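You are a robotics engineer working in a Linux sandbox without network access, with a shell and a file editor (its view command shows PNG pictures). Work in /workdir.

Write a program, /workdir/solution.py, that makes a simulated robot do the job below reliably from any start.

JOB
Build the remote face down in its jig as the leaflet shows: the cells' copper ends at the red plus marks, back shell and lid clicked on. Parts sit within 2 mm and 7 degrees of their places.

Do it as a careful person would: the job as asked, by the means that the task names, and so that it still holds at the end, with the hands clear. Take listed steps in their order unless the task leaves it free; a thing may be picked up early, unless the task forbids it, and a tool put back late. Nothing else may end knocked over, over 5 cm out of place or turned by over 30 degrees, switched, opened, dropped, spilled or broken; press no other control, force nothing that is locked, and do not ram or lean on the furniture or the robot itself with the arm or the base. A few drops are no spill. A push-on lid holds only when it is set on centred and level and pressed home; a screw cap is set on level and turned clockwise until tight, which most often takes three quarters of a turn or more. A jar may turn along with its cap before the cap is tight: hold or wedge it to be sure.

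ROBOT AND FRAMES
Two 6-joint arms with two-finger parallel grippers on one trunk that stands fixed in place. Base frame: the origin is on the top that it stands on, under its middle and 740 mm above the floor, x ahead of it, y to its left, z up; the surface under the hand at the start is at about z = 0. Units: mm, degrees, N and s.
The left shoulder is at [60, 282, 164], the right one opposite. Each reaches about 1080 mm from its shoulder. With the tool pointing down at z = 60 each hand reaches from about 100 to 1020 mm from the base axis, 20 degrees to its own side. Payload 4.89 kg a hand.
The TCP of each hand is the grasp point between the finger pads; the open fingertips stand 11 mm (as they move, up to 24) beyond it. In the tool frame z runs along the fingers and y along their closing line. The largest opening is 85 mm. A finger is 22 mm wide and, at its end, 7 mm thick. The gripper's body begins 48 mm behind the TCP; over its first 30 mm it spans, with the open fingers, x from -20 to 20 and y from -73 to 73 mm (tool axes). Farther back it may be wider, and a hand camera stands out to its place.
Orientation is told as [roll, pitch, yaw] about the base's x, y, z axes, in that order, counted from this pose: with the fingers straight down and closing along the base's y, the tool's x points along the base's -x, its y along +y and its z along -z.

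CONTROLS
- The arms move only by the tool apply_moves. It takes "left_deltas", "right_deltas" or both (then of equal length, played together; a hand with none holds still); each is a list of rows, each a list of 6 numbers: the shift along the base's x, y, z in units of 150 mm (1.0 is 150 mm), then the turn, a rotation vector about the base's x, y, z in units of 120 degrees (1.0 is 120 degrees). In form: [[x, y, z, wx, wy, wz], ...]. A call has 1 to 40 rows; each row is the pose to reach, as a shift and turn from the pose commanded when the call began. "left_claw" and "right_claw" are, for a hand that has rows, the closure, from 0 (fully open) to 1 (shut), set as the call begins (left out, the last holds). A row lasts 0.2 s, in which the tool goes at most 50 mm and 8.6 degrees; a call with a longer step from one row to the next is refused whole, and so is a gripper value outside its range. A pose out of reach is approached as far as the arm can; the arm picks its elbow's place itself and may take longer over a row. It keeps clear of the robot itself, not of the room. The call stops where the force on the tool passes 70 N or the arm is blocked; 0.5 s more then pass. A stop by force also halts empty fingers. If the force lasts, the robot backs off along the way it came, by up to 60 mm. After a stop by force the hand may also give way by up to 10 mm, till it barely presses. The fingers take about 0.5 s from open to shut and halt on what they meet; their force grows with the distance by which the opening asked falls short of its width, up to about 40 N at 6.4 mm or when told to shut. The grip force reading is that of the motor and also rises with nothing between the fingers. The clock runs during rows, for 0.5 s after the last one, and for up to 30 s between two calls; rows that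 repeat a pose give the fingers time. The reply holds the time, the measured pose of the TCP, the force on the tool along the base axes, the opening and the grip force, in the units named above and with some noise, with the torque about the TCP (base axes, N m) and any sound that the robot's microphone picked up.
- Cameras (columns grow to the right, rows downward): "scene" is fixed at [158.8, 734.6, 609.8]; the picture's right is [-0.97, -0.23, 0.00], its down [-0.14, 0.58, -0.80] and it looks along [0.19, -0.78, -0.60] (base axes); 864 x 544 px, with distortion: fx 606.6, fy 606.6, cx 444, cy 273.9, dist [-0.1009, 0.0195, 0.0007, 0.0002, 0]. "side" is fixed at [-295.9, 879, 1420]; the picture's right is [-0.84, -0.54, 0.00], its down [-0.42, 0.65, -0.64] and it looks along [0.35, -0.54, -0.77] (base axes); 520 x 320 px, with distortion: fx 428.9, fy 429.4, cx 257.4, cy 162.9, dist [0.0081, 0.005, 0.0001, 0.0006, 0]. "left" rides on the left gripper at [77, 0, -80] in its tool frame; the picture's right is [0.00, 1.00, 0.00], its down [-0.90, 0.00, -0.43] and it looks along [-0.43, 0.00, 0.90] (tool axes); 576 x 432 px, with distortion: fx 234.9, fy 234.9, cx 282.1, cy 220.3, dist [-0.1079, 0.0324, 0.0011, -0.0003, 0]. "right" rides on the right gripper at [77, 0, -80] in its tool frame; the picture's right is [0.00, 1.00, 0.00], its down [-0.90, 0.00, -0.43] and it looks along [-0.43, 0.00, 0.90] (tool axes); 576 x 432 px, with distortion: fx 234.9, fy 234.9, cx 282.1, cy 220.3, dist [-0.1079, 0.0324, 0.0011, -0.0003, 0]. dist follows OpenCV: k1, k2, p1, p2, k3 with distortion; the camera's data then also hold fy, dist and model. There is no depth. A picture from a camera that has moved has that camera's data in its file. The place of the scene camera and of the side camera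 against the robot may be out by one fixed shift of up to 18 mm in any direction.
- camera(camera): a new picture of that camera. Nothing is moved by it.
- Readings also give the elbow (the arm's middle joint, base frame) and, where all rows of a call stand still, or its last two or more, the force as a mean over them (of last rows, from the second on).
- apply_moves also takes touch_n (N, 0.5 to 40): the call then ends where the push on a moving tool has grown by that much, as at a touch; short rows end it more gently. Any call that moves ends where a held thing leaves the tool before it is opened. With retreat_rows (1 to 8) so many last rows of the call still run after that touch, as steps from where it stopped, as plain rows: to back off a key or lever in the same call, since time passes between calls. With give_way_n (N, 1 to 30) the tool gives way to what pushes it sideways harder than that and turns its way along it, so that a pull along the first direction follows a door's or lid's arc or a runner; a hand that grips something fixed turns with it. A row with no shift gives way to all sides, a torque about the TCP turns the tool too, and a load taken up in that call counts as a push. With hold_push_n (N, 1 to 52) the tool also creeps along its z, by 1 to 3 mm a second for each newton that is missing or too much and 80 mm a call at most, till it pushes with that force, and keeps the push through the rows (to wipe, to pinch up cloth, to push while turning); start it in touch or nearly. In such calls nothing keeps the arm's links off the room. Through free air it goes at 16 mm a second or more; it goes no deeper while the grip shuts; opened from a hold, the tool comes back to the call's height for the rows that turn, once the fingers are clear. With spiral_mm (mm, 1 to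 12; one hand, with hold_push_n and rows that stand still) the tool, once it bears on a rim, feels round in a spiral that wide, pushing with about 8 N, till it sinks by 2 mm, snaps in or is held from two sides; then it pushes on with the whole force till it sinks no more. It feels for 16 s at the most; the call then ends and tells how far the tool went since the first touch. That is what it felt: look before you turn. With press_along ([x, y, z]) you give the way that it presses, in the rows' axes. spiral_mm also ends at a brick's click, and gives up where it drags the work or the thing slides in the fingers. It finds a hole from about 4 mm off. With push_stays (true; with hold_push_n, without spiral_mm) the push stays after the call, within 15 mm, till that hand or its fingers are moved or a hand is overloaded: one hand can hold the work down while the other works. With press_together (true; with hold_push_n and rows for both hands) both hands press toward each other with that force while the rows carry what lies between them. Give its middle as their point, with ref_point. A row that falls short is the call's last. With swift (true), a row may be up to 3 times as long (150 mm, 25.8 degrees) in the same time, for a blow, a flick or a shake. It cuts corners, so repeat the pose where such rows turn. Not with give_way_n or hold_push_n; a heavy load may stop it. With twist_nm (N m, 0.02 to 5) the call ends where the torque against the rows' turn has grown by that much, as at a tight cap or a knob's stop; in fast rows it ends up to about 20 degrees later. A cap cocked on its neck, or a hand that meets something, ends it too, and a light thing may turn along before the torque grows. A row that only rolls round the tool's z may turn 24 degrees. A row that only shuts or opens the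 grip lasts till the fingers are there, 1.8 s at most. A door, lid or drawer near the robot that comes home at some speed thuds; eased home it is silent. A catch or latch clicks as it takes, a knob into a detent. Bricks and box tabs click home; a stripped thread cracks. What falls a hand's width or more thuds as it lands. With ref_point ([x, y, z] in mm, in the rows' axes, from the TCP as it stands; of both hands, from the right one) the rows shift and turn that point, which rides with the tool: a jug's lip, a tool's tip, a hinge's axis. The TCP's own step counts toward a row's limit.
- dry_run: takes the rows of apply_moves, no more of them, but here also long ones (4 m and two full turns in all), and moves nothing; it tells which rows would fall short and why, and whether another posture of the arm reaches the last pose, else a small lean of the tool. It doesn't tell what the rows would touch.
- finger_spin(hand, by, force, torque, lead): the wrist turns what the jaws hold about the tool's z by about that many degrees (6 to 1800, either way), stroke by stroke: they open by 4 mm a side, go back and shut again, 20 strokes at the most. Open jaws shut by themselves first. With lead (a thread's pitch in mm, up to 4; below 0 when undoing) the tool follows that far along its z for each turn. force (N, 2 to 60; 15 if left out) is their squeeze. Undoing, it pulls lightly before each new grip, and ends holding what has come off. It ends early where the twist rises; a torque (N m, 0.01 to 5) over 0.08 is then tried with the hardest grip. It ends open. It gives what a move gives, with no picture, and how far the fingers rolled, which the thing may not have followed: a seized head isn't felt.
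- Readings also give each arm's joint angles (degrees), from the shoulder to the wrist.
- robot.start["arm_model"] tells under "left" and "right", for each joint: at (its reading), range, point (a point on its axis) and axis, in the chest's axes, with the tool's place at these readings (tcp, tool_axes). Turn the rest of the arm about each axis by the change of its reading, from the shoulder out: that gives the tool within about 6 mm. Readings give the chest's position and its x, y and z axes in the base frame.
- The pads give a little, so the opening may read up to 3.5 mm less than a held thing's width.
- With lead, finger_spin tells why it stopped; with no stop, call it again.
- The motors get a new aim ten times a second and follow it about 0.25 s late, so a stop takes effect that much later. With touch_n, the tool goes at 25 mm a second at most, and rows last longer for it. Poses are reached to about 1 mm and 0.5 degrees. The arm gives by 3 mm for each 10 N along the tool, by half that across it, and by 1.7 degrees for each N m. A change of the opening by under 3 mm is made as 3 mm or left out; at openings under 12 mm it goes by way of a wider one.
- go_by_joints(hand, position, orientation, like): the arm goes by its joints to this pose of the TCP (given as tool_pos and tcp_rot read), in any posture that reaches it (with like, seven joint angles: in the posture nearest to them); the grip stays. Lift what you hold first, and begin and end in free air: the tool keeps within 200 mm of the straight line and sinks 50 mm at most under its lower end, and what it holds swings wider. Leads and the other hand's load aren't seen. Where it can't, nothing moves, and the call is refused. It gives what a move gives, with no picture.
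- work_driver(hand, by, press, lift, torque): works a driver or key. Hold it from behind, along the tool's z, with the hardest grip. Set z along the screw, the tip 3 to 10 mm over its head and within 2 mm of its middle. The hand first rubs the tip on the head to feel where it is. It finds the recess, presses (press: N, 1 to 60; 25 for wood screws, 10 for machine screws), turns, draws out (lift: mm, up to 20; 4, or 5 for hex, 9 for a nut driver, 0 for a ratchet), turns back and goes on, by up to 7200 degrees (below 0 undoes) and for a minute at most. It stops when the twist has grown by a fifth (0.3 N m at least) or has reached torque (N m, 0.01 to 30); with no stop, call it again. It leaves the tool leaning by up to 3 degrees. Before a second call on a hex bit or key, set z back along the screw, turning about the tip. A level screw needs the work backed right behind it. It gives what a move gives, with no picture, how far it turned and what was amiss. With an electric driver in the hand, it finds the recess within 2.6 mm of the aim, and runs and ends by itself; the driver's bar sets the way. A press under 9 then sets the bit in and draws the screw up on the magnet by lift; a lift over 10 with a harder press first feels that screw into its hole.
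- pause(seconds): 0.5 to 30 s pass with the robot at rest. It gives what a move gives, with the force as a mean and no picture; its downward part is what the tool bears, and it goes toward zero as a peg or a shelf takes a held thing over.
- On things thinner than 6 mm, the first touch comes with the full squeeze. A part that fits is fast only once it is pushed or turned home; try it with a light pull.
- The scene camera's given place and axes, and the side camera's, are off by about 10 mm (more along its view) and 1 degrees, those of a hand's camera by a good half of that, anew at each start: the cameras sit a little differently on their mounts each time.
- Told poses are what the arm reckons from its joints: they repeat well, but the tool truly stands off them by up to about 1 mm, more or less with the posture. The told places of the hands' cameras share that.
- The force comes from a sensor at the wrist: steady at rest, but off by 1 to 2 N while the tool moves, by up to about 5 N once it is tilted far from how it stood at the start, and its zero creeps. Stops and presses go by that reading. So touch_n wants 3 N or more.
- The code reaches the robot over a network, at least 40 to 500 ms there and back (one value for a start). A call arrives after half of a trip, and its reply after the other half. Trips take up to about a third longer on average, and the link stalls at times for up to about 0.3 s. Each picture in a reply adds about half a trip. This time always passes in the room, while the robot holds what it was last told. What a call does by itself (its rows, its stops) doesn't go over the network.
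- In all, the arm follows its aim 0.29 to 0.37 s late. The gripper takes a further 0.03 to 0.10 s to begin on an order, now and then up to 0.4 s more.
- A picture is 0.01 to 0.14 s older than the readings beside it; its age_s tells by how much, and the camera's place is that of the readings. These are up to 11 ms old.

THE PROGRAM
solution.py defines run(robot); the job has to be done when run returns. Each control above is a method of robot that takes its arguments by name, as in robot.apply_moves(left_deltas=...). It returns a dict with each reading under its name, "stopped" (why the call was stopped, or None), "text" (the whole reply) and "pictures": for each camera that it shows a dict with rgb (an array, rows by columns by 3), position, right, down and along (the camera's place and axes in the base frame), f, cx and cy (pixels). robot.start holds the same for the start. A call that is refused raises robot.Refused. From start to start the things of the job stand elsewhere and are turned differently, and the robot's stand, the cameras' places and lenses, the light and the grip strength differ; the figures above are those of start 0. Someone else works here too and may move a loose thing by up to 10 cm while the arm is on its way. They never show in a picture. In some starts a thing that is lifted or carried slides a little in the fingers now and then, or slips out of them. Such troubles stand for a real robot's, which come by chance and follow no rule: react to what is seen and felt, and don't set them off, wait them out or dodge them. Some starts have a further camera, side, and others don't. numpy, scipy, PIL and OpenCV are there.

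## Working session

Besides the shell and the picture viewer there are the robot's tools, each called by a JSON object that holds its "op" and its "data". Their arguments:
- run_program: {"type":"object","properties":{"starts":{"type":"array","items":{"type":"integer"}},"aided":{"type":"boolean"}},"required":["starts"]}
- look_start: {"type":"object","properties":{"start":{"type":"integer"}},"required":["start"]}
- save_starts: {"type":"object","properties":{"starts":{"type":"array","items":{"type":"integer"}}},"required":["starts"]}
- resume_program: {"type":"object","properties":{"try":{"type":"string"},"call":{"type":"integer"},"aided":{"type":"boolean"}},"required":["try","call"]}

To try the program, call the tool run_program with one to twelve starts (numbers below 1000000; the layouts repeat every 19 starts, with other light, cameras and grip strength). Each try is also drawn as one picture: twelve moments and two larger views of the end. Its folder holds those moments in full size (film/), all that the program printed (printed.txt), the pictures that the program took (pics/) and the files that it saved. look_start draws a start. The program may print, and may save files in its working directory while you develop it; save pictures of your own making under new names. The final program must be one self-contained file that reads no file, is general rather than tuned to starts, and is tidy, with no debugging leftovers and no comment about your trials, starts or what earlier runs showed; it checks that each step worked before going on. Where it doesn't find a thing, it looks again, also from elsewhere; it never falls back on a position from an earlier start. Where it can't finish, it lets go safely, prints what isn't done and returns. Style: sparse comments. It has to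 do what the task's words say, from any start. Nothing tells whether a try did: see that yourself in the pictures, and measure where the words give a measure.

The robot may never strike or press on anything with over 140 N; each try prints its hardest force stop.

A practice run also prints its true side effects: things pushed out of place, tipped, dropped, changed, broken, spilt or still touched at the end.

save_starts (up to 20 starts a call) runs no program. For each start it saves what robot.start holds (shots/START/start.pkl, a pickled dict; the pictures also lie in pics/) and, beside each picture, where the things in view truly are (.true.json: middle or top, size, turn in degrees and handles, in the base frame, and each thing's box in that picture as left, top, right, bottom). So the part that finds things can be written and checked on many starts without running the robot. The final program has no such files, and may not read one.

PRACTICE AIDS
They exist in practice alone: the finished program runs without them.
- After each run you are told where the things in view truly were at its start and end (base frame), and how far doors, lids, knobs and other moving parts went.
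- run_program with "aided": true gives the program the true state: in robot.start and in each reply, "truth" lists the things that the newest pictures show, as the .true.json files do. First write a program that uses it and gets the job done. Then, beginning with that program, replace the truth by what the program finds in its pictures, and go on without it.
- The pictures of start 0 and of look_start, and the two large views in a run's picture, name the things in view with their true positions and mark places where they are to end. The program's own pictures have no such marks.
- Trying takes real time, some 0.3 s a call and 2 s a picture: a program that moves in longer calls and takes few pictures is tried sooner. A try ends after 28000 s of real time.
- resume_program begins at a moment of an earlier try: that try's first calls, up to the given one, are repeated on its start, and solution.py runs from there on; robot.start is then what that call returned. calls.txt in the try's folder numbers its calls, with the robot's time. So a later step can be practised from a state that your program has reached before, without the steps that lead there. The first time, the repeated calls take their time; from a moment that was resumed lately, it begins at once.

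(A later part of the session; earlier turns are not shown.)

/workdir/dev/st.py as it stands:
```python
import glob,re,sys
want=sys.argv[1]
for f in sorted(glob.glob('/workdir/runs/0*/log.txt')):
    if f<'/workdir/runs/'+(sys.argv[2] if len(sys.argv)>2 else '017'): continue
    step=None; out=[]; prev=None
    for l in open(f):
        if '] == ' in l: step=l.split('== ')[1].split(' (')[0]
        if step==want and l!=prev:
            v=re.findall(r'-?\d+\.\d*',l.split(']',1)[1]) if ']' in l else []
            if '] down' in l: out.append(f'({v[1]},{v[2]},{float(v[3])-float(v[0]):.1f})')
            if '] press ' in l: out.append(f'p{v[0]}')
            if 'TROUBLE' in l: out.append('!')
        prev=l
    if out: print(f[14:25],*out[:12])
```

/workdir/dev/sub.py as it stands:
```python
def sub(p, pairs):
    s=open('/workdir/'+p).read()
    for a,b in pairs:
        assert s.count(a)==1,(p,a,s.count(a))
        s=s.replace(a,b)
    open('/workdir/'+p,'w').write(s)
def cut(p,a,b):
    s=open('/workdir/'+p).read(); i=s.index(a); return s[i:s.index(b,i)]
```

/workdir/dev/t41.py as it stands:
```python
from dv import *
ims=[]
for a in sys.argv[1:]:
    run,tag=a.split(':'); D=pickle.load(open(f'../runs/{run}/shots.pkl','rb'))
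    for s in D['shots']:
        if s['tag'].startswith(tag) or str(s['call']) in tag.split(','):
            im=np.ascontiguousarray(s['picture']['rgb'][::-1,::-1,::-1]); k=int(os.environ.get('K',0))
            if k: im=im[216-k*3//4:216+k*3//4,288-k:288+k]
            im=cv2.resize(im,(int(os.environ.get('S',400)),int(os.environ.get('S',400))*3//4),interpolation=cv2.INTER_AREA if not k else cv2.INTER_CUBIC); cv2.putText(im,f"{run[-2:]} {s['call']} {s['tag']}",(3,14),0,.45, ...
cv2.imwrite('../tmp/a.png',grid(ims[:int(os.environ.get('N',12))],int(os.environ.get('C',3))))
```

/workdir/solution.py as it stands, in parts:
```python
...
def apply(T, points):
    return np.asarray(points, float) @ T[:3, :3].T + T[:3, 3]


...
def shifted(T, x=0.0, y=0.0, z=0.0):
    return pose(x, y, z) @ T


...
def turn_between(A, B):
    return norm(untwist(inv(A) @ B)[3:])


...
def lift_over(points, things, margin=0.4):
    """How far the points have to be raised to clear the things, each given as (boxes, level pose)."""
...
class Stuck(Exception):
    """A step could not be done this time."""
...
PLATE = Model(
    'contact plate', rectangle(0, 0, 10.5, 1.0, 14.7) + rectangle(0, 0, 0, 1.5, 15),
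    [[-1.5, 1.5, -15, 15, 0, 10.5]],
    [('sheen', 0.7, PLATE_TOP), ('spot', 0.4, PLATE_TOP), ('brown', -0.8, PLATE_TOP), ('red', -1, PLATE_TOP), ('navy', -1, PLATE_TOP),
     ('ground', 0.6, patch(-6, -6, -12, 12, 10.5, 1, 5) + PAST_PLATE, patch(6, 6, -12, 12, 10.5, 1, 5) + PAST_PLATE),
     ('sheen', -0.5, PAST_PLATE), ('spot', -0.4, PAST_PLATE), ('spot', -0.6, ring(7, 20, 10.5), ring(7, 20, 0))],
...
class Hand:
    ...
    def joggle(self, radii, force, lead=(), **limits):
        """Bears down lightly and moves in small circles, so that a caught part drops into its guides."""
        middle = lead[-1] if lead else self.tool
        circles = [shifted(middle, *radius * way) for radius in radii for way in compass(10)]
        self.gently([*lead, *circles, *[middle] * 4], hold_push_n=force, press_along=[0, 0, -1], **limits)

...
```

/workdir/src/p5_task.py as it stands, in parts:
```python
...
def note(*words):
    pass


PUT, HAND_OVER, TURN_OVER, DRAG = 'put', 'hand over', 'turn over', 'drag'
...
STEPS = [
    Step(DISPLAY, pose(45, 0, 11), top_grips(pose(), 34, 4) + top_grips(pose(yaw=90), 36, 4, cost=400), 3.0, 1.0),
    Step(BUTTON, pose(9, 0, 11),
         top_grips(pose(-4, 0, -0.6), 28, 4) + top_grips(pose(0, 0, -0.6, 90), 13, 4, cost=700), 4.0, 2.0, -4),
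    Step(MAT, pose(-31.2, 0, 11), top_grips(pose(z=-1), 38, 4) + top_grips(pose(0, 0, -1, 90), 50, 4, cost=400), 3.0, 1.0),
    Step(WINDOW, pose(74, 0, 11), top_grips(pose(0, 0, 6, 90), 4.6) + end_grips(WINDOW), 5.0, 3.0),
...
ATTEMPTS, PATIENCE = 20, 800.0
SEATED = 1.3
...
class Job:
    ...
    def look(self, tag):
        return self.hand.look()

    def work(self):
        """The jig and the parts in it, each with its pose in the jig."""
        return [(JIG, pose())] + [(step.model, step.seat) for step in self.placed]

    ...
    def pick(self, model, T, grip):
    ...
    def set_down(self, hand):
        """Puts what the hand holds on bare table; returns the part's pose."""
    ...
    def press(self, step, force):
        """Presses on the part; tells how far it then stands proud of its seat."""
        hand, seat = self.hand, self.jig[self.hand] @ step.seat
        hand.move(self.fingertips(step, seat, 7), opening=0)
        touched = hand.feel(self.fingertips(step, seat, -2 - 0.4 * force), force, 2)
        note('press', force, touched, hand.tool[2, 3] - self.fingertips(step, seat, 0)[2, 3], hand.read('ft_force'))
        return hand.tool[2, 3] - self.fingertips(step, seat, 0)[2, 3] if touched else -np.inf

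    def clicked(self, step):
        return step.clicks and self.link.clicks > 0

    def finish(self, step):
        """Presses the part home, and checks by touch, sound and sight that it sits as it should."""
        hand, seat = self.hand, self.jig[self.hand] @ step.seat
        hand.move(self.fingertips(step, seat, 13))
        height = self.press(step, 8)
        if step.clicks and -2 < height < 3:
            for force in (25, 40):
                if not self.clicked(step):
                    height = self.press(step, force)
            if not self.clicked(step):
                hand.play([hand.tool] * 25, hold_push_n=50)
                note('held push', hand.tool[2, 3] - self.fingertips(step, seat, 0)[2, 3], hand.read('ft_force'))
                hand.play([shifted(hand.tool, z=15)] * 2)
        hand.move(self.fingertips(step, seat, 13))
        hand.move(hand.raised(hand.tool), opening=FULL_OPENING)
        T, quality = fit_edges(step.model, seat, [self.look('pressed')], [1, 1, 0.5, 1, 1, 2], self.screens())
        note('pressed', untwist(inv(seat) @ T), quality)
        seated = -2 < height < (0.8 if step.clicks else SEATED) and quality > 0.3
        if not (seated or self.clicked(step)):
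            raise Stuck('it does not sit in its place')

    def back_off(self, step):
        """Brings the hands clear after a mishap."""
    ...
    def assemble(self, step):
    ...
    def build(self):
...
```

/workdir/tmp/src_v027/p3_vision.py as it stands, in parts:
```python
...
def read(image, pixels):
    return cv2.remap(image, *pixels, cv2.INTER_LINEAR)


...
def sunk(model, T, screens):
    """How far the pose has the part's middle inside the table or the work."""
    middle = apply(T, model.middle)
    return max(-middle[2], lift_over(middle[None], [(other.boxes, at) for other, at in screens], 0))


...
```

View /workdir/tmp/a.png

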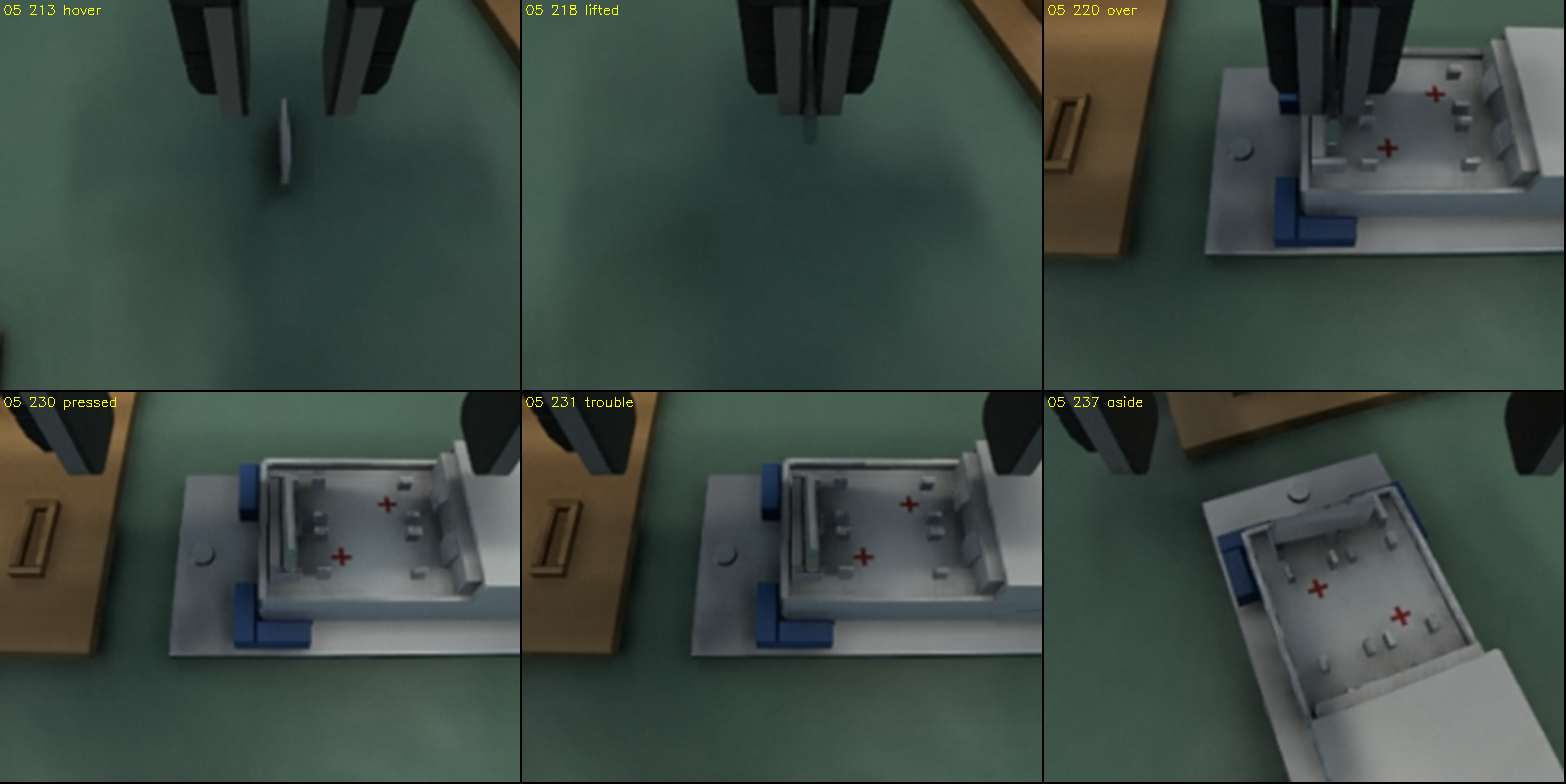

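```bash
cd /workdir; python dev/st.py "contact plate" 017; python dev/st.py "red window" 020; for f in runs/02[0-7]*/log.txt; do awk '/== contact/{f=1} /== cell/{f=0} f && /\] part/{p=$0} f && /true hover/{t=$0} f && /\] grip/{print FILENAME, p, t; exit}' $f | sed 's/runs.//; s/.log.txt//'; done
```

```text
017_start19 (-0.08,0.19,0.2) p-0.51
017_start20 ! (0.07,-0.38,-0.1) p0.25
017_start24 (-0.02,0.31,0.1) p-0.57
017_start25 (-0.07,0.49,0.1) p-0.46
017_start26 (-0.4,-0.6,4.3) (-0.29,0.3,0.0) p-0.57
017_start29 (-0.35,0.41,-0.3) p-0.43
020_start29 ! (0.45,0.03,0.8) p-0.57
020_start30 ! (-0.61,0.14,0.0) p-0.48
020_start36 ! (0.37,-0.09,0.1) p-0.27
022_start47 (0.1,0.08,-0.2) p-0.15
022_start55 (-0.37,0.62,0.4) p-0.59
023_start49 (-0.31,0.13,0.1) p-0.51
023_start57 (0.34,-0.17,-0.6) p-0.42
023_start58 (0.55,-0.47,0.7) p-0.41
023_start62 (0.24,-0.3,0.3) p-0.52
023_start64 (0.35,-0.02,3.4) (0.55,0.73,-0.8) p-0.54
023_start66 (0.26,0.11,0.3) p-0.17
023_start69 (0.13,-0.38,1.2) p-0.33
026_start78 (-0.26,0.34,0.6) p-0.41
026_start80 (0.55,-0.13,0.0) p-0.72
026_start84 (0.07,-0.06,0.5) p-0.24
026_start85 (0.36,0.28,4.6) (0.06,0.53,4.5) (1.41,-0.08,4.6) (1.61,-0.03,4.5) (-0.8,-0.41,4.4) (0.04,-0.26,4.3) (-0.21,1.1,4.5) (0.29,2.04,0.3) p-0.28
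026_start88 (0.58,-0.66,0.8) p-0.23
026_start90 (0.01,-0.08,-0.2) p-0.37
026_start92 ! ! ! !
026_start94 (0.81,0.28,-0.7) p-0.42
027_start10 (-0.01,0.26,-0.4) p-0.22
027_start10 (0.12,0.38,0.4) p-0.76
027_start10 (0.6,-0.34,0.3) p-0.27
027_start10 (0.43,-0.57,1.2) p4.11 ! ! ! !
027_start11 (-0.17,0.9,3.7) (0.12,0.7,-0.3) p-0.26
027_start95 (0.03,0.01,-0.0) p-0.50
027_start96 (0.07,0.32,-0.1) p0.03
027_start98 (0.15,0.7,3.5) (0.51,1.7,0.7) p-0.02
020_start29 ! ! (-0.33,0.06,2.9) p-0.00
020_start30 ! ! ! (-0.18,-0.12,0.6) p0.16
020_start32 ! (-0.22,-0.1,0.2) p0.65
020_start34 ! ! ! ! ! ! ! ! ! ! ! !
020_start36 ! (-0.7,-0.11,-0.1) p0.47
022_start47 ! ! ! ! ! ! ! (0.11,-0.72,1.6) p0.58
022_start55 (-0.12,-0.56,0.6) p-0.05
023_start49 (-0.03,0.31,0.5) p-0.32
023_start57 (-0.16,-0.58,0.1) p-0.06
023_start58 (0.12,0.38,-0.4) p-0.00
023_start62 (-0.01,-0.07,0.2) p0.01
023_start64 (-0.23,0.08,0.3) p0.07
023_start66 ! ! ! ! ! ! (-0.08,0.11,-0.4) p0.61
023_start69 ! ! ! ! ! ! (-0.26,-0.09,0.4) p0.63
026_start78 (0.43,0.33,0.8) p0.15
026_start80 (0.13,-0.49,0.4) p-0.06
026_start84 (-0.01,0.34,-0.5) p0.24
026_start85 ! (0.02,-0.2,0.7) p0.79
026_start88 (0.14,0.75,4.8) (0.29,0.1,-0.1) p0.03
026_start90 (-0.48,0.31,0.0) p0.48
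026_start92 (-0.32,-0.11,0.2) p0.26
026_start94 (-0.24,0.19,0.0) p-0.16
027_start10 (0.11,0.09,-0.4) p0.20
027_start10 (0.29,0.22,0.4) p-0.30
027_start10 (-0.15,0.12,0.6) p0.07
027_start10 (0.19,-0.2,-0.1) p0.31
027_start11 (-0.52,0.18,0.4) p0.15
027_start95 (-0.06,-0.32,4.3) (-0.07,0.69,-0.3) p-0.09
027_start96 ! ! (0.22,0.16,0.0) p0.53
027_start98 (-0.43,0.07,0.4) p0.35
020_start29 [432] part <395.6 -263.1 -1.0 r-0.2 p-1.6 y171.2> 2 [432]   true hover [396.0, -263.0, 5.0] 171.00 0
020_start30 [381] part <434.3 -150.0 0.0 r0.0 p-0.1 y114.6> 2 [381]   true hover [434.0, -150.0, 5.0] 114.00 0
020_start36 [341] part <372.2 -144.6 2.4 r-95.6 p89.9 y-118.2> 2 [341]   true hover [377.0, -147.0, 2.0] -23.00 90
022_start47 [428] part <262.4 118.3 -0.4 r-0.5 p-3.1 y85.9> 2 [428]   true hover [263.0, 117.0, 5.0] 86.00 0
022_start55 [287] part <369.3 -140.7 0.2 r-0.0 p0.1 y-3.6> 3 [287]   true hover [369.0, -140.0, 5.0] 177.00 0
023_start49 [363] part <433.5 -151.0 -0.2 r-0.0 p0.1 y114.2> 2 [363]   true hover [434.0, -150.0, 5.0] 114.00 0
023_start57 [278] part <139.2 -91.5 -0.4 r0.3 p-2.4 y159.3> 2 [278]   true hover [140.0, -91.0, 5.0] 159.00 0
023_start58 [248] part <486.2 -363.3 -0.2 r0.1 p-0.0 y11.8> 2 [248]   true hover [486.0, -363.0, 5.0] 11.00 0
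023_start62 [476] part <370.2 -202.7 0.1 r0.0 p-0.3 y146.7> 2 [476]   true hover [370.0, -203.0, 5.0] -34.00 0
023_start64 [249] part <345.7 40.3 -0.5 r1.3 p-5.1 y23.9> 2 [249]   true hover [345.0, 40.0, 5.0] -156.00 0
023_start66 [439] part <263.1 118.3 -0.4 r-0.5 p-4.2 y85.7> 3 [439]   true hover [263.0, 117.0, 5.0] 86.00 0
023_start69 [484] part <168.4 -270.0 -0.0 r0.0 p0.2 y138.0> 2 [484]   true hover [168.0, -270.0, 5.0] -42.00 0
026_start78 [230] part <414.9 -24.1 0.4 r-0.3 p-1.4 y122.1> 2 [230]   true hover [414.0, -24.0, 5.0] -58.00 0
026_start80 [211] part <214.8 -193.6 0.1 r0.0 p-0.0 y57.4> 2 [211]   true hover [215.0, -194.0, 5.0] -123.00 0
026_start84 [210] part <445.2 -117.5 -0.3 r-0.0 p-0.1 y154.8> 2 [210]   true hover [445.0, -118.0, 5.0] 155.00 0
026_start85 [302] part <262.7 117.6 -0.2 r-0.0 p-0.3 y85.9> 2 [302]   true hover [263.0, 117.0, 5.0] 86.00 0
026_start88 [262] part <168.6 -271.3 0.0 r4.6 p6.2 y136.5> 3 [262]   true hover [168.0, -270.0, 5.0] -42.00 0
026_start90 [211] part <481.4 -339.0 -0.4 r0.0 p-0.1 y138.7> 2 [211]   true hover [481.0, -339.0, 5.0] 139.00 0
026_start94 [212] part <257.2 -110.5 2.2 r-1.9 p-6.1 y39.7> 2 [212]   true hover [254.0, -110.0, 12.0] 38.00 8
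027_start100 [214] part <370.2 -202.8 0.2 r1.3 p1.0 y146.6> 2 [214]   true hover [370.0, -203.0, 5.0] -34.00 0
027_start101 [217] part <353.6 89.6 0.1 r-1.2 p-1.7 y168.8> 2 [217]   true hover [354.0, 89.0, 5.0] 169.00 0
027_start102 [242] part <344.7 40.6 0.0 r-0.0 p0.0 y23.8> 3 [242]   true hover [345.0, 40.0, 5.0] -156.00 0
027_start105 [213] part <396.3 -265.0 -2.0 r4.3 p-0.2 y170.8> 3 [213]   true hover [396.0, -263.0, 5.0] 171.00 0
027_start111 [220] part <275.8 -439.2 6.2 r27.4 p-3.6 y0.1> 2 [220]   true hover [275.0, -442.0, 11.0] -178.00 26
027_start95 [214] part <139.8 -90.7 -0.1 r-0.7 p-1.4 y158.5> 2 [214]   true hover [140.0, -91.0, 5.0] 159.00 0
027_start96 [331] part <485.5 -363.1 -0.3 r0.0 p0.1 y11.2> 2 [331]   true hover [486.0, -363.0, 5.0] 11.00 0
027_start98 [228] part <389.5 -10.9 0.1 r0.1 p-1.2 y75.5> 3 [228]   true hover [390.0, -11.0, 5.0] -104.00 0
```

```bash
cd /workdir/dev; cat mkb.py bench.py res.py; nproc; free -g | head -2
```

```text
"""collects aside+hover pairs after mishaps into tmp/bench/*.pkl"""
from dv import *
import glob
os.makedirs('../tmp/bench',exist_ok=True)
for run in sys.argv[1:]:
    if not os.path.exists(f'../runs/{run}/shots.pkl'): continue
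    D=pickle.load(open(f'../runs/{run}/shots.pkl','rb')); S=D['shots']; out=[]; seen={}; trouble=set()
    for a,b in zip(S,S[1:]):
        if a['tag']=='trouble': trouble.add(a['step'])
        if a['tag']!='aside' or b['tag']!='hover' or a['name']!=b['name'] or a['step']!=b['step'] or a['step'] not in a['places']: continue
        M=MODELS[a['step']]; P=a['places'][a['step']]
        def tr(s):
            c=[t for t in s['truth'] if t['name']==NAME[M]]
            return min(c,key=lambda t:norm(np.array(t['centre'])[:2]-P[:2,3])) if c else None
        ta,tb=tr(a),tr(b)
        if not ta or not tb or norm(np.array(ta['centre'])-tb['centre'])>1.5: continue
        key=(a['step'],*np.round(np.array(tb['centre'])/3),round(tb['yaw']/5))
        seen[key]=seen.get(key,0)+1
        if seen[key]>(6 if run=="026_start92" and a["step"]==6 else 1): continue
        out.append(dict(run=run,a=a,b=b,truth=tb,dropped=a['step'] in trouble))
    pickle.dump(dict(cases=out,mounts=D['mounts'],jig=D['jig'],state=D['state']),open(f'../tmp/bench/{run}.pkl','wb'))
    print(run,len(out),sum(c['dropped'] for c in out))
"""bench.py [filter-expression] : replays locate on stored view pairs; prints the misses"""
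from dv import *
import glob,time,warnings,multiprocessing as mp; warnings.simplefilter('ignore'); cv2.setNumThreads(1)
exec(compile(open('/workdir/src/p5_task.py').read(),'p5','exec'))
LOG=[]
def note(*w): LOG.append(w)
def setup(B,c):
    room=Room([np.array([60,420.]),np.array([60,-420.])]); r=B['state']['room']; room.left,room.right,room.front=r[:3]; room.leaflet=np.array(r[3]); room.leaflet_boxes=LEAFLET.boxes
    h=FakeHand(c['a']['name'],B['mounts'][c['a']['name']]); h.room=room; V=[]
    for s in (c['a'],c['b']):
        h.tool,h.opening=s['tool'],s['opening']; V.append(View(s['picture'],h))
    job=Job.__new__(Job); k=c['a']['step']; job.hand=h; job.jig={h:B['jig'][h.name]}; job.placed=STEPS[:k]; job.misses=[]; job.setbacks=[]; job.disturbed=c['dropped']; job.room=room
    job.places={STEPS[j]:T for j,T in c['a']['places'].items()}
    def find(*a): raise Stuck
    job.find=find
    return job,STEPS[k],V
def errors(M,T,t):
    d=apply(T,M.middle)-t['centre']; tilt=tilt_of(T)
    if M is CELL: dt=0
    elif M in (WINDOW,PLATE): dt=min(tilt,180-tilt)-min(t['tilt'],180-t['tilt'])
    else: dt=tilt-t['tilt']
    dy=wrap(np.degrees(np.arctan2(T[1,0],T[0,0]))-t['yaw'])
    if len(M.symmetries)>1 or t['tilt']>90 and M is not CELL: dy=wrap(2*dy)/2
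    if M in (WINDOW,PLATE) and t['tilt']>45: dy=0
    return d,dy,dt
def one(path):
    B=pickle.load(open(path,'rb')); out=[]
    for c in B['cases']:
        k=c['a']['step']; M=MODELS[k]; t=c['truth']; dropped=c['dropped']; call=c['b']['call']; run=c['run']
        if len(sys.argv)>1 and not eval(sys.argv[1]): continue
        job,step,V=setup(B,c); t0=time.process_time(); LOG.clear()
        try: job.locate(step,V[:1]); n=len(job.locate(step,V)); T=job.places[step]
        except Stuck: out.append((run,call,M.name,t,None,0,0,0,dropped,None,0)); continue
        sc=[w[1] for w in LOG if w[0]=='joint']
        if os.environ.get('IM'):
            for i,v in enumerate(V): cv2.imwrite(f'/tmp/im_{run}_{call}_{i}.png',overlay(v,[(M,T)],int(os.environ['IM']),340,f'{run[-2:]} {call} {M.name}'))
        out.append((run,call,M.name,t,errors(M,T,t),n,time.process_time()-t0,sc[0],dropped,T,0))
    return out
if __name__=='__main__':
    for f in glob.glob('/tmp/im_*'): os.remove(f)
    R=[r for o in mp.Pool(2).map(one,sorted(glob.glob('../tmp/bench/*.pkl')),1) for r in o]; bad=0
    for run,call,name,t,e,n,dt,sc,dropped,T,_ in sorted(R,key=lambda r:r[2]):
        wrong=e is None or n<2 or norm(e[0][:2])>1.6 or abs(e[0][2])>2.2 or abs(e[1])>3.5 or abs(e[2])>6
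        bad+=wrong
        if wrong or os.environ.get('ALL'): print(run[2]+run[-2:],call,name[:7],'D'*dropped,[int(x) for x in t['centre']],int(t['yaw']),t['tilt'],'|',*(('lost',) if e is None else (np.round(e[0],1),f'y{e[1]:.0f} t{e[2]:.0f} n{n} s{sc:.2f}')))
    print(bad,'of',len(R),'mean time',np.mean([r[6] for r in R]).round(1))
    if os.environ.get('IM'): cv2.imwrite('../tmp/a.png',grid([cv2.imread(f) for f in sorted(glob.glob('/tmp/im_*'))][:16],4))
"""res.py RUN PLACED >> solution.py : resume at the beginning of that step; prints the call on stderr"""
import sys,pickle
S=[s for s in pickle.load(open(f'/workdir/runs/{sys.argv[1]}/states.pkl','rb')) if s['placed']==int(sys.argv[2])][0]
print('RESUME =',S); print('call',S['call'],file=sys.stderr)
2
               total        used        free      shared  buff/cache   available
Mem:               3           0           3           0           0           3
```

```bash
cd /workdir/dev; python mkb.py $(cd ../runs; ls -d 026_* 027_*) | tr '\n' ';'; time python bench.py "k==6" 
```

```text
026_start78 11 1;026_start80 11 1;026_start84 10 0;026_start85 13 3;026_start88 11 1;026_start90 10 0;026_start92 8 0;026_start94 10 0;027_start100 10 0;027_start101 10 0;027_start102 12 2;027_start105 8 1;027_start111 10 0;027_start95 10 0;027_start96 16 6;027_start98 10 0;720 213 contact D [479, -365, 2] -169 90 | [ 0.4  0.  -0.5] y0 t-9 n2 s1.47
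036 341 contact  [377, -147, 2] -23 90 | [-0.8  0.3  0.7] y0 t-18 n2 s1.41
036 373 contact D [364, -110, 2] 38 90 | [ 1.3  1.4 -0.6] y0 t-0 n2 s1.55
694 212 contact  [254, -110, 12] 38 8 | [ 2.4 -0.5 -4.5] y2 t-2 n2 s1.36
705 282 contact D [276, 23, 29] -89 12 | lost
5 of 38 mean time 5.2
real	1m47.163s
user	3m21.065s
sys	0m1.543s
```

```bash
cd /workdir/dev; (time python bench.py) > ../tmp/bench_old.txt 2>&1; tail -5 ../tmp/bench_old.txt
```

```text
Still running in the background as job /tmp/bash_jobs.1000/92a7b23c5423 (pid 22648).
```

```bash
cd /workdir/dev; cat ../tmp/bench_old.txt; python - <<'E'
from sub import *
sub('src/p3_vision.py',[
('''    """How far the pose has the part's middle inside the table or the work."""
    middle = apply(T, model.middle)
    return max(-middle[2], lift_over(middle[None], [(other.boxes, at) for other, at in screens], 0))''',
'''    """How far the pose has the part inside the table, or its middle inside the work."""
    in_work = lift_over(apply(T, model.middle)[None], [(other.boxes, at) for other, at in screens], 0)
    return max(in_work, -1 - apply(T, model.edges[:, :3])[:, 2].min())'''),
])
sub('src/p5_task.py',[
('''        height = self.press(step, 8)
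        if step.clicks and''','''        height = self.press(step, 8)
        for radii in ((1.2, 2.4), (2.4, 3.6)):
            if step.model is PLATE and SEATED <= height < step.entry + 1:
                hand.joggle(radii, 3, touch_n=15)
                height = self.press(step, 8)
        if step.clicks and'''),
])
E
(time python bench.py "k in (3,6) or dropped") > ../tmp/bench_new.txt 2>&1 &
cat > x8.py <<'E'
def experiment(job):
    step = STEPS[6]; job.hand.grip = step.grips[0]
    job.finish(step)
    note('==', 'plate done')
    job.look('pressed')
E
cd ..; ./build.sh "dev/aid.py dev/x8.py"; python dev/res.py 027_start105 6 | sed "s/'call': [0-9]*/'call': 224/" >> solution.py; sed -n 220,232p runs/027_start105/calls.txt | cut -c1-200
```

```text
032 357 back sh D [276, -46, 25] -89 90 | lost
725 347 battery D [370, -358, 8] 110 7 | [-1.2  1.  -1.1] y-0 t0 n2 s1.65
349 439 battery  [400, -36, 6] 112 180 | [ 1.1 -0.  -2.5] y-0 t-179 n2 s1.52
690 286 battery  [393, -425, 12] -163 16 | [-1.2 -1.2  0.3] y-0 t-0 n2 s1.69
726 238 cell  [218, -427, 19] -95 9 | [ -1.5 -11.8  -9.1] y1 t0 n2 s1.35
726 250 cell D [217, -426, 19] -95 11 | [ -2.4 -20.4 -14. ] y1 t0 n2 s1.41
726 376 cell D [287, -1, 26] -90 11 | [ -22.4 -162.2  -21.3] y74 t0 n2 s1.49
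029 519 cell D [264, -141, 11] 171 58 | [-1.6  1.7  3. ] y1 t0 n2 s1.42
030 444 cell  [263, -320, 19] -96 9 | [1.7 0.  0.4] y1 t0 n2 s1.50
349 414 cell  [264, -300, 19] -92 11 | [ 1.9 -0.4 -0.3] y-0 t0 n2 s1.55
364 276 cell  [225, -424, 19] -96 11 | [ 9.6 84.7 -0. ] y0 t0 n2 s1.62
720 213 contact D [479, -365, 2] -169 90 | [ 0.4  0.  -0.5] y0 t-9 n2 s1.47
036 341 contact  [377, -147, 2] -23 90 | [-0.8  0.3  0.7] y0 t-18 n2 s1.41
036 373 contact D [364, -110, 2] 38 90 | [ 1.3  1.4 -0.6] y0 t-0 n2 s1.55
694 212 contact  [254, -110, 12] 38 8 | [ 2.4 -0.5 -4.5] y2 t-2 n2 s1.36
705 282 contact D [276, 23, 29] -89 12 | lost
349 61 display  [291, 277, 19] -114 0 | lost
357 62 display  [301, 211, 19] -56 0 | lost
358 62 display  [189, 225, 19] -101 0 | lost
364 62 display  [263, 194, 19] -59 0 | lost
366 62 display  [220, 239, 19] -101 0 | lost
369 62 display  [223, 167, 19] -100 0 | lost
722 196 power b D [186, 390, 21] -89 0 | [ 113.9 -508.4  -16.9] y-2 t0 n1 s0.90
022 282 power b D [294, 92, 15] 174 180 | [-0.3  0.2  0.4] y-1 t-9 n2 s1.39
349 156 power b  [444, 33, 7] -22 90 | [ 3.8 -1.9 -3.7] y1 t-20 n2 s1.25
349 173 power b D [464, 29, 7] -100 90 | [-0.1 -3.8 -3.4] y9 t-30 n2 s1.08
349 211 power b D [422, 43, 4] -9 180 | [ 0.1 -1.4  0.1] y0 t-7 n2 s1.56
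357 145 power b  [453, 14, 5] -154 44 | [-1.4 -0.7  0.1] y-1 t-20 n2 s1.15
358 124 power b  [426, 89, 5] 18 44 | [-1.6  0.4 -1. ] y0 t-19 n2 s1.29
369 168 power b  [270, 286, 15] -55 90 | [ 2.  -1.3 -1.9] y-5 t-20 n2 s1.25
369 179 power b  [301, 318, 15] -26 90 | [ 2.  -1.  -1.7] y-34 t-20 n2 s1.21
685 105 power b D [255, 196, 12] 57 180 | [ 0.8  0.6 -1.9] y-3 t-8 n2 s1.50
723 153 red win D [400, 254, 11] 163 90 | [-0.1  0.9 -2.2] y0 t-0 n2 s1.16
33 of 449 mean time 5.2

real	22m11.646s
user	38m53.896s
sys	0m7.067s
220 401.3 s camera
221 403.0 s apply_moves
222 405.0 s apply_moves
223 406.9 s apply_moves
224 408.6 s apply_moves
225 409.8 s apply_moves
226 411.1 s apply_moves
227 412.8 s apply_moves
228 414.1 s apply_moves
229 415.3 s apply_moves
230 415.5 s camera
231 415.9 s camera
232 417.2 s apply_movescall 203
```

{"op": "resume_program", "data": {"try": "027_start105", "call": 224, "aided": true}}

```text
start 105: the program ran to its end; ended at 433 s after 12 calls; force stops 0; side effects: none; picture: runs/028_start105/film.png
truly, at the start (base frame, mm): display middle [283.0, 167.0, 19.0], turned -90.0 degrees; key mat middle [282.0, 244.0, 20.0], turned -90.0 degrees; orange power button middle [282.0, 309.0, 21.0], turned -90.0 degrees; red window middle [208.0, -50.0, 6.0], turned 100.0 degrees; circuit board middle [357.0, 200.0, 22.0], turned -90.0 degrees; contact plate middle [396.0, -263.0, 5.0], turned 171.0 degrees; small black cell middle [203.0, -333.0, 19.0], turned -82.0 degrees; small black cell middle [215.0, -418.0, 19.0], turned -82.0 degrees; back shell middle [275.0, -299.0, 19.0], turned -82.0 degrees; battery lid middle [567.0, -413.0, 6.0], turned -140.0 degrees; leaflet middle [585.0, -11.0, 133.0], turned -91.0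 degrees; left parts board middle [317.0, 209.0, 9.0], turned -90.0 degrees
truly, at the end (base frame, mm): display middle [277.0, -89.0, 13.0], turned -90.0 degrees; key mat middle [278.0, -14.0, 11.0], turned -90.0 degrees; orange power button middle [278.0, -53.0, 12.0], turned -90.0 degrees; circuit board middle [278.0, -44.0, 21.0], turned -90.0 degrees; contact plate middle [274.0, 23.0, 29.0], turned -96.0 degrees; small black cell middle [203.0, -333.0, 19.0], turned -82.0 degrees; small black cell middle [215.0, -418.0, 19.0], turned -82.0 degrees; back shell middle [278.0, -44.0, 23.0], turned -90.0 degrees; battery lid middle [567.0, -413.0, 6.0], turned -140.0 degrees; front shell middle [278.0, -44.0, 14.0], turned -90.0 degrees; left parts board middle [317.0, 209.0, 9.0], turned -90.0 degrees; leaflet middle [585.0, -11.0, 133.0], turned -91.0 degrees; right parts board middle [242.0, -348.0, 14.0], turned -82.0 degrees
CRASH
```

```bash
cd /workdir; cat runs/028_start105/log.txt | cut -c1-200; cat tmp/bench_new.txt; cd dev; N=2 S=700 C=2 K=80 python t41.py 028_start105:pressed
```

```text
[227] press 8 True 4.21 [ 1.   0.1 -0.2]
[230] press 8 True 4.21 [ 1.3 -0.6  0.6]
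[233] press 8 True 3.51 [ 0.9 -0.7  0.2]
[236]   true pressed [274.0, 23.0, 29.0] -96.00 27
[236] pressed [-0.82  0.33  0.08  0.04 -0.08 -1.46] 0.42
Traceback (most recent call last):
  File "solution.py", line 1878, in run
    globals().get('experiment', lambda j: j.build())(job)
    ~~~~~~~~~~~~~~~~~~~~~~~~~~~~~~~~~~~~~~~~~~~~~~~~^^^^^
  File "solution.py", line 1885, in experiment
    job.finish(step)
    ~~~~~~~~~~^^^^^^
  File "solution.py", line 1709, in finish
    raise Stuck('it does not sit in its place')
<run_path>.Stuck: it does not sit in its place
032 357 back sh D [276, -46, 25] -89 90 | lost
725 347 battery D [370, -358, 8] 110 7 | [-1.2  1.  -1.1] y-0 t0 n2 s1.65
726 250 cell D [217, -426, 19] -95 11 | [ -2.4 -20.4 -14. ] y1 t0 n2 s1.41
726 376 cell D [287, -1, 26] -90 11 | [ -22.4 -162.2  -21.3] y74 t0 n2 s1.49
029 519 cell D [264, -141, 11] 171 58 | [-1.6  1.7  3. ] y1 t0 n2 s1.42
720 213 contact D [479, -365, 2] -169 90 | [ 0.3  0.1 -0.2] y0 t-9 n2 s1.47
036 341 contact  [377, -147, 2] -23 90 | [-0.8  0.3  0.7] y0 t-18 n2 s1.41
036 373 contact D [364, -110, 2] 38 90 | [ 1.3  1.4 -0.6] y0 t-0 n2 s1.55
694 212 contact  [254, -110, 12] 38 8 | [ 2.4 -0.5 -4.5] y2 t-2 n2 s1.36
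705 282 contact D [276, 23, 29] -89 12 | lost
722 196 power b D [186, 390, 21] -89 0 | [ 113.9 -508.4  -16.9] y-2 t0 n1 s0.90
022 282 power b D [294, 92, 15] 174 180 | [-0.3  0.2  0.4] y-1 t-9 n2 s1.39
349 173 power b D [464, 29, 7] -100 90 | [ 0.  -2.9 -2.6] y-1 t-90 n2 s1.01
349 211 power b D [422, 43, 4] -9 180 | [ 0.1 -1.4  0.1] y0 t-7 n2 s1.56
685 105 power b D [255, 196, 12] 57 180 | [ 0.8  0.6 -1.9] y-3 t-8 n2 s1.50
15 of 188 mean time 6.0

real	10m58.850s
user	18m55.350s
sys	0m3.124s
```

View /workdir/tmp/a.png

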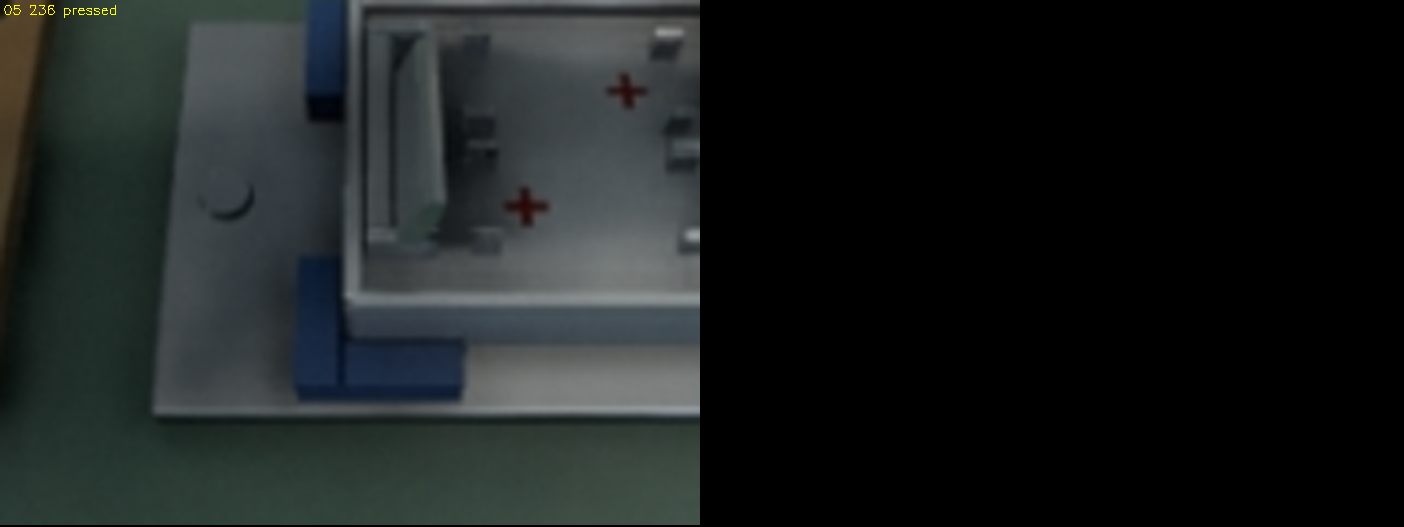

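```bash
cd /workdir; python - <<'E'
import glob,re,collections,numpy as np
H=collections.defaultdict(list)
for f in sorted(glob.glob('runs/0*/log.txt')):
    if f<'runs/020': continue
    step=None;h=None
    L=open(f).read().splitlines()
    for i,l in enumerate(L):
        if '] == ' in l: step=l.split('== ')[1].split(' (')[0]
        if '] press ' in l: h=float(l.split()[4])
        if '] pressed' in l:
            ok='TROUBLE' not in L[i+1] if i+1<len(L) else False
            H[step].append((ok,h,float(l.split()[-1]),f[5:17]))
for k,v in H.items():
    g=np.array([x[1:3] for x in v if x[0]])
    if len(g): print(k,len(g),'h',np.sort(g[:,0])[[0,1,-2,-1]],'q',np.sort(g[:,1])[[0,1,2,-1]],'BAD',[x[1:] for x in v if not x[0]])
E
```

```text
display 36 h [-0.21 -0.12  0.76  0.88] q [0.35 0.41 0.42 0.79] BAD [(2.32, 0.33, '020_start28/')]
power button 30 h [-0.41 -0.14  0.69  0.93] q [0.87 0.89 0.9  0.98] BAD [(3.06, 0.29, '020_start31/'), (3.26, 0.23, '020_start31/'), (3.16, 0.35, '020_start31/')]
key mat 30 h [-0.51 -0.32  0.22  0.49] q [0.66 0.7  0.71 0.88] BAD [(2.83, 0.74, '027_start96/')]
red window 29 h [-0.32 -0.3   0.65  0.79] q [0.4  0.47 0.48 0.8 ] BAD []
circuit board 29 h [0.02 0.1  0.74 0.76] q [0.71 0.73 0.73 0.85] BAD []
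back shell 28 h [0.05 0.08 0.76 0.87] q [0.3  0.47 0.48 0.88] BAD [(4.52, 0.59, '022_start47/')]
contact plate 26 h [-0.76 -0.72 -0.02  0.03] q [0.37 0.38 0.4  0.96] BAD [(4.11, 0.49, '027_start105')]
cell 51 h [-1.21 -0.93  0.01  0.08] q [0.39 0.39 0.49 0.82] BAD []
battery lid 22 h [-0.01  0.12  0.68  1.02] q [0.5  0.55 0.62 0.83] BAD []Traceback (most recent call last):
  File "<stdin>", line 15, in <module>
IndexError: index 1 is out of bounds for axis 0 with size 1
```

```bash
cd /workdir/dev; python - <<'E'
from sub import *
sub('src/p5_task.py',[
('''        for radii in ((1.2, 2.4), (2.4, 3.6)):
            if step.model is PLATE and SEATED <= height < step.entry + 1:
                hand.joggle(radii, 3, touch_n=15)
                height = self.press(step, 8)
''',''),
('''        seated = -2 < height < (0.8 if step.clicks else SEATED) and quality > 0.3
        if not (seated or self.clicked(step)):
            raise Stuck('it does not sit in its place')
''','''        if self.clicked(step) or -1.7 < height < (0.8 if step.clicks else SEATED) and quality > 0.22:
            return
        if step.model is PLATE and height > 0 and hand.grip.use == PUT:
            # The bright plate can't be made out against the bay, so it is fetched back by touch.
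            self.pick(PLATE, shifted(seat, z=height / 2), hand.grip)
            self.places[step] = self.set_down(hand)
        raise Stuck('it does not sit in its place')
'''),
])
E
cat > x8.py <<'E'
def experiment(job):
    step = STEPS[6]; hand = job.hand; seat = job.jig[hand] @ step.seat
    hand.grip = min((g for g in step.grips if not g.cost and g.use == PUT), key=lambda g: turn_between(seat @ g.tool, hand.tool))
    try: job.finish(step)
    except Stuck as e: note('TROUBLE', e)
    job.build()
E
cd ..; ./build.sh "dev/aid.py dev/x8.py"; python dev/res.py 027_start105 6 | sed "s/'call': [0-9]*/'call': 224/" >> solution.py
```

```text
call 203
```

{"op": "resume_program", "data": {"try": "027_start105", "call": 224, "aided": true}}

```text
start 105: the program ran to its end; ended at 1268 s after 626 calls; force stops 0; side effects: none; picture: runs/029_start105/film.png
truly, at the start (base frame, mm): display middle [283.0, 167.0, 19.0], turned -90.0 degrees; key mat middle [282.0, 244.0, 20.0], turned -90.0 degrees; orange power button middle [282.0, 309.0, 21.0], turned -90.0 degrees; red window middle [208.0, -50.0, 6.0], turned 100.0 degrees; circuit board middle [357.0, 200.0, 22.0], turned -90.0 degrees; contact plate middle [396.0, -263.0, 5.0], turned 171.0 degrees; small black cell middle [203.0, -333.0, 19.0], turned -82.0 degrees; small black cell middle [215.0, -418.0, 19.0], turned -82.0 degrees; back shell middle [275.0, -299.0, 19.0], turned -82.0 degrees; battery lid middle [567.0, -413.0, 6.0], turned -140.0 degrees; leaflet middle [585.0, -11.0, 133.0], turned -91.0 degrees; left parts board middle [317.0, 209.0, 9.0], turned -90.0 degrees
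truly, at the end (base frame, mm): contact plate middle [278.0, 23.0, 26.0], turned -90.0 degrees; small black cell middle [203.0, -333.0, 19.0], turned -82.0 degrees; small black cell middle [215.0, -418.0, 19.0], turned -82.0 degrees; back shell middle [278.0, -44.0, 23.0], turned -90.0 degrees; battery lid middle [567.0, -413.0, 6.0], turned -140.0 degrees; right parts board middle [242.0, -348.0, 14.0], turned -82.0 degrees
CRASH
```

```bash
cd /workdir; grep -v "spot\|DRY" runs/029_start105/log.txt | head -50 | cut -c1-160;  tail -8 runs/029_start105/log.txt
```

```text
[227] press 8 True 4.21 [ 1.   0.1 -0.2]
[230]   true pressed [278.0, 23.0, 26.0] -90.00 0
[230] pressed [-0.06  0.34  0.07  0.03 -0.01  0.44] 0.45
[233] grip [-0.23  0.01 -1.58 -0.1  -0.1   0.44] 1.10 33.2 [0.7 0.1 2.8]
[233] TROUBLE the fingers did not get it
[233] == contact plate (wall 68s, robot 420s)
[234] chose left 3 0.00 put
[237]   true aside [278.0, 23.0, 26.0] -90.00 0
[237] seen 0.35 <320.3 -448.1 6.8 r25.0 p-1.9 y1.8>
[244] at <201.4 -327.3 24.0 r-175.4 p90.0 y-167.9> 1
[246] chose left 0.00 0.00 drag
[249]   true aside [278.0, 23.0, 26.0] -90.00 0
[249] seen 0.99 <193.2 -263.4 10.4 r-24.6 p-6.3 y95.8>
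[249] part <184.5 -266.5 21.1 r1.7 p-7.4 y97.9> 1
[250] chose left 3 0.00 put
[252]   true hover [278.0, 23.0, 26.0] -90.00 0
[252] seen 0.69 <182.7 -265.2 20.0 r-1.1 p-6.5 y97.7>
[259] at <200.2 -327.6 22.3 r-135.9 p90.0 y-125.1> 1
[261] chose left 0.00 0.00 drag
[264]   true aside [278.0, 23.0, 26.0] -90.00 0
[264] seen 0.55 <244.6 -131.6 1.4 r35.8 p87.2 y37.0>
[271] at <198.8 -328.2 19.5 r-138.1 p90.0 y-126.7> 1
[273] chose left 0.00 0.00 drag
[276]   true aside [278.0, 23.0, 26.0] -90.00 0
[276] seen 0.56 <246.0 -129.7 -0.3 r47.2 p86.0 y49.6>
[298] at <281.7 -664.2 1.5 r177.5 p90.0 y-91.2> 0
[301] TROUBLE no hand reaches it
[302]   true trouble [278.0, 23.0, 26.0] -90.00 0
[319] at <200.5 -326.9 22.5 r-173.9 p90.0 y-164.7> 1
[321] chose left 0.00 0.00 drag
[324]   true aside [278.0, 23.0, 26.0] -90.00 0
[324] seen 0.56 <245.3 -129.6 0.5 r41.5 p86.2 y43.7>
[445] at <514.6 -220.2 1.5 r-167.9 p90.0 y-78.7> 0
[445] TROUBLE no hand reaches it
[446]   true trouble [278.0, 23.0, 26.0] -90.00 0
[562] TROUBLE it is nowhere to be seen
[563]   true trouble [278.0, 23.0, 26.0] -90.00 0
[636] at <257.9 562.8 1.5 r4.7 p89.9 y95.1> 0
[651] chose left 0.00 600.00 drag
[655]   true aside [278.0, 23.0, 26.0] -90.00 0
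[655] seen 0.15 <267.7 564.9 -2.2 r-168.9 p85.8 y-81.1>
[693] at <200.8 -328.4 22.2 r161.4 p90.0 y171.7> 1
[695] chose left 0.00 0.00 drag
[698]   true aside [278.0, 23.0, 26.0] -90.00 0
[698] seen 0.89 <194.4 -261.0 5.7 r-23.1 p4.3 y90.6>
[698] part <193.4 -262.7 8.0 r-20.0 p-7.4 y96.1> 1
[699] chose left 3 0.00 put
[701]   true hover [278.0, 23.0, 26.0] -90.00 0
[701] seen 0.75 <234.0 27.5 -0.3 r3.6 p-0.5 y171.2>
[723] at <201.0 -327.3 23.2 r167.5 p90.0 y177.3> 1
    job.build()
    ~~~~~~~~~^^
  File "solution.py", line 1788, in build
    self.assemble(step)
    ~~~~~~~~~~~~~^^^^^^
  File "solution.py", line 1781, in assemble
    raise Stuck(f'{step.model.name}: {reason}')
<run_path>.Stuck: contact plate: no hand reaches it
```

```bash
cd /workdir/dev; python - <<'E'
from sub import *
sub('src/p5_task.py',[
('''        height = self.press(step, 8)
        if step.clicks and''','''        height = self.press(step, 8)
        if height >= SEATED and not step.clicks:
            height = self.press(step, 8)
        if step.clicks and'''),
("shifted(seat, z=height / 2), hand.grip)","shifted(seat, z=1.4), hand.grip)"),
])
E
cat > x8.py <<'E'
def experiment(job):
    step = STEPS[6]; hand = job.hand; seat = job.jig[hand] @ step.seat
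    hand.grip = min((g for g in step.grips if not g.cost and g.use == PUT), key=lambda g: turn_between(seat @ g.tool, hand.tool))
    press = job.press; job.press = lambda *a: 4.2
    try: job.finish(step)
    except Stuck as e: note('TROUBLE', e)
    job.press = press
    global PATIENCE; PATIENCE = 150
    job.back_off(step); job.assemble(step)
E
cd ..; ./build.sh "dev/aid.py dev/x8.py"; python dev/res.py 027_start105 6 | sed "s/'call': [0-9]*/'call': 224/" >> solution.py
```

```text
call 203
```

{"op": "resume_program", "data": {"try": "027_start105", "call": 224, "aided": true}}

```text
start 105: the program ran to its end; ended at 471 s after 37 calls; force stops 0; side effects: none; picture: runs/030_start105/film.png
truly, at the start (base frame, mm): display middle [283.0, 167.0, 19.0], turned -90.0 degrees; key mat middle [282.0, 244.0, 20.0], turned -90.0 degrees; orange power button middle [282.0, 309.0, 21.0], turned -90.0 degrees; red window middle [208.0, -50.0, 6.0], turned 100.0 degrees; circuit board middle [357.0, 200.0, 22.0], turned -90.0 degrees; contact plate middle [396.0, -263.0, 5.0], turned 171.0 degrees; small black cell middle [203.0, -333.0, 19.0], turned -82.0 degrees; small black cell middle [215.0, -418.0, 19.0], turned -82.0 degrees; back shell middle [275.0, -299.0, 19.0], turned -82.0 degrees; battery lid middle [567.0, -413.0, 6.0], turned -140.0 degrees; leaflet middle [585.0, -11.0, 133.0], turned -91.0 degrees; left parts board middle [317.0, 209.0, 9.0], turned -90.0 degrees
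truly, at the end (base frame, mm): contact plate middle [277.0, 23.0, 26.0], turned -89.0 degrees; small black cell middle [203.0, -333.0, 19.0], turned -82.0 degrees; small black cell middle [215.0, -418.0, 19.0], turned -82.0 degrees; back shell middle [278.0, -45.0, 23.0], turned -90.0 degrees; battery lid middle [567.0, -413.0, 6.0], turned -140.0 degrees; front shell middle [278.0, -45.0, 14.0], turned -90.0 degrees; left parts board middle [317.0, 209.0, 9.0], turned -90.0 degrees; leaflet middle [585.0, -11.0, 133.0], turned -91.0 degrees; right parts board middle [242.0, -348.0, 14.0], turned -82.0 degrees
```

```bash
cd /workdir; grep -v "spot\|DRY" runs/030_start105/log.txt | head -50 | cut -c1-160
```

```text
[228]   true pressed [276.0, 23.0, 29.0] -90.00 12
[228] pressed [ 0.37  0.5   0.12  0.06  0.03 -1.82] 0.41
[231] grip [-0.23  0.31 -0.09 -0.1  -0.2   0.44] 3.20 36.0 [ 0.5 -0.5  0. ]
[235] TROUBLE it does not sit in its place
[238] chose left 3 0.00 put
[241]   true aside [433.0, 90.0, 5.0] -91.00 0
[241] seen 1.51 <434.9 82.7 10.1 r-27.7 p5.3 y70.8>
[241] part <433.0 89.7 -0.0 r-0.0 p-0.0 y89.2> 1
[242] chose left 3 0.00 put
[244]   true hover [433.0, 90.0, 5.0] -91.00 0
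[244] seen 1.64 <434.5 89.2 -1.6 r-4.3 p3.1 y89.3>
[244] joint 1.63 1.62
[244] part <433.1 89.7 -0.1 r-0.0 p0.2 y89.2> 2
[247] grip [-0.26  0.45 -0.54 -0.    0.1   0.24] 3.20 35.7 [ 0.9 -0.6 -0.6]
[249] held [ 0.05 -0.12 -0.02 -0.   -0.25  0.52] 0.28 2.70
[251] held [-12.14  -0.21  -3.76   0.31  17.62   1.83] 0.57 2.70
[251] jig [ 0.3   0.33  0.16 -0.02  0.01  0.18] 0.90
[253] down 9.75 [ 0.14  0.27 10.79  0.12 -0.08  0.29] [ 4.8 -0.8  4.1]
[253] down 9.75 [ 0.14  0.27 10.79  0.12 -0.08  0.29] [ 4.8 -0.8  4.1]
[258] press 8 True -0.49 [ 1.  -0.7  0.8]
[261]   true pressed [277.0, 23.0, 26.0] -89.00 0
[261] pressed [-0.21  0.31  0.08  0.04 -0.02 -1.04] 0.41
[261] == end (wall 254s, robot 470s)
```

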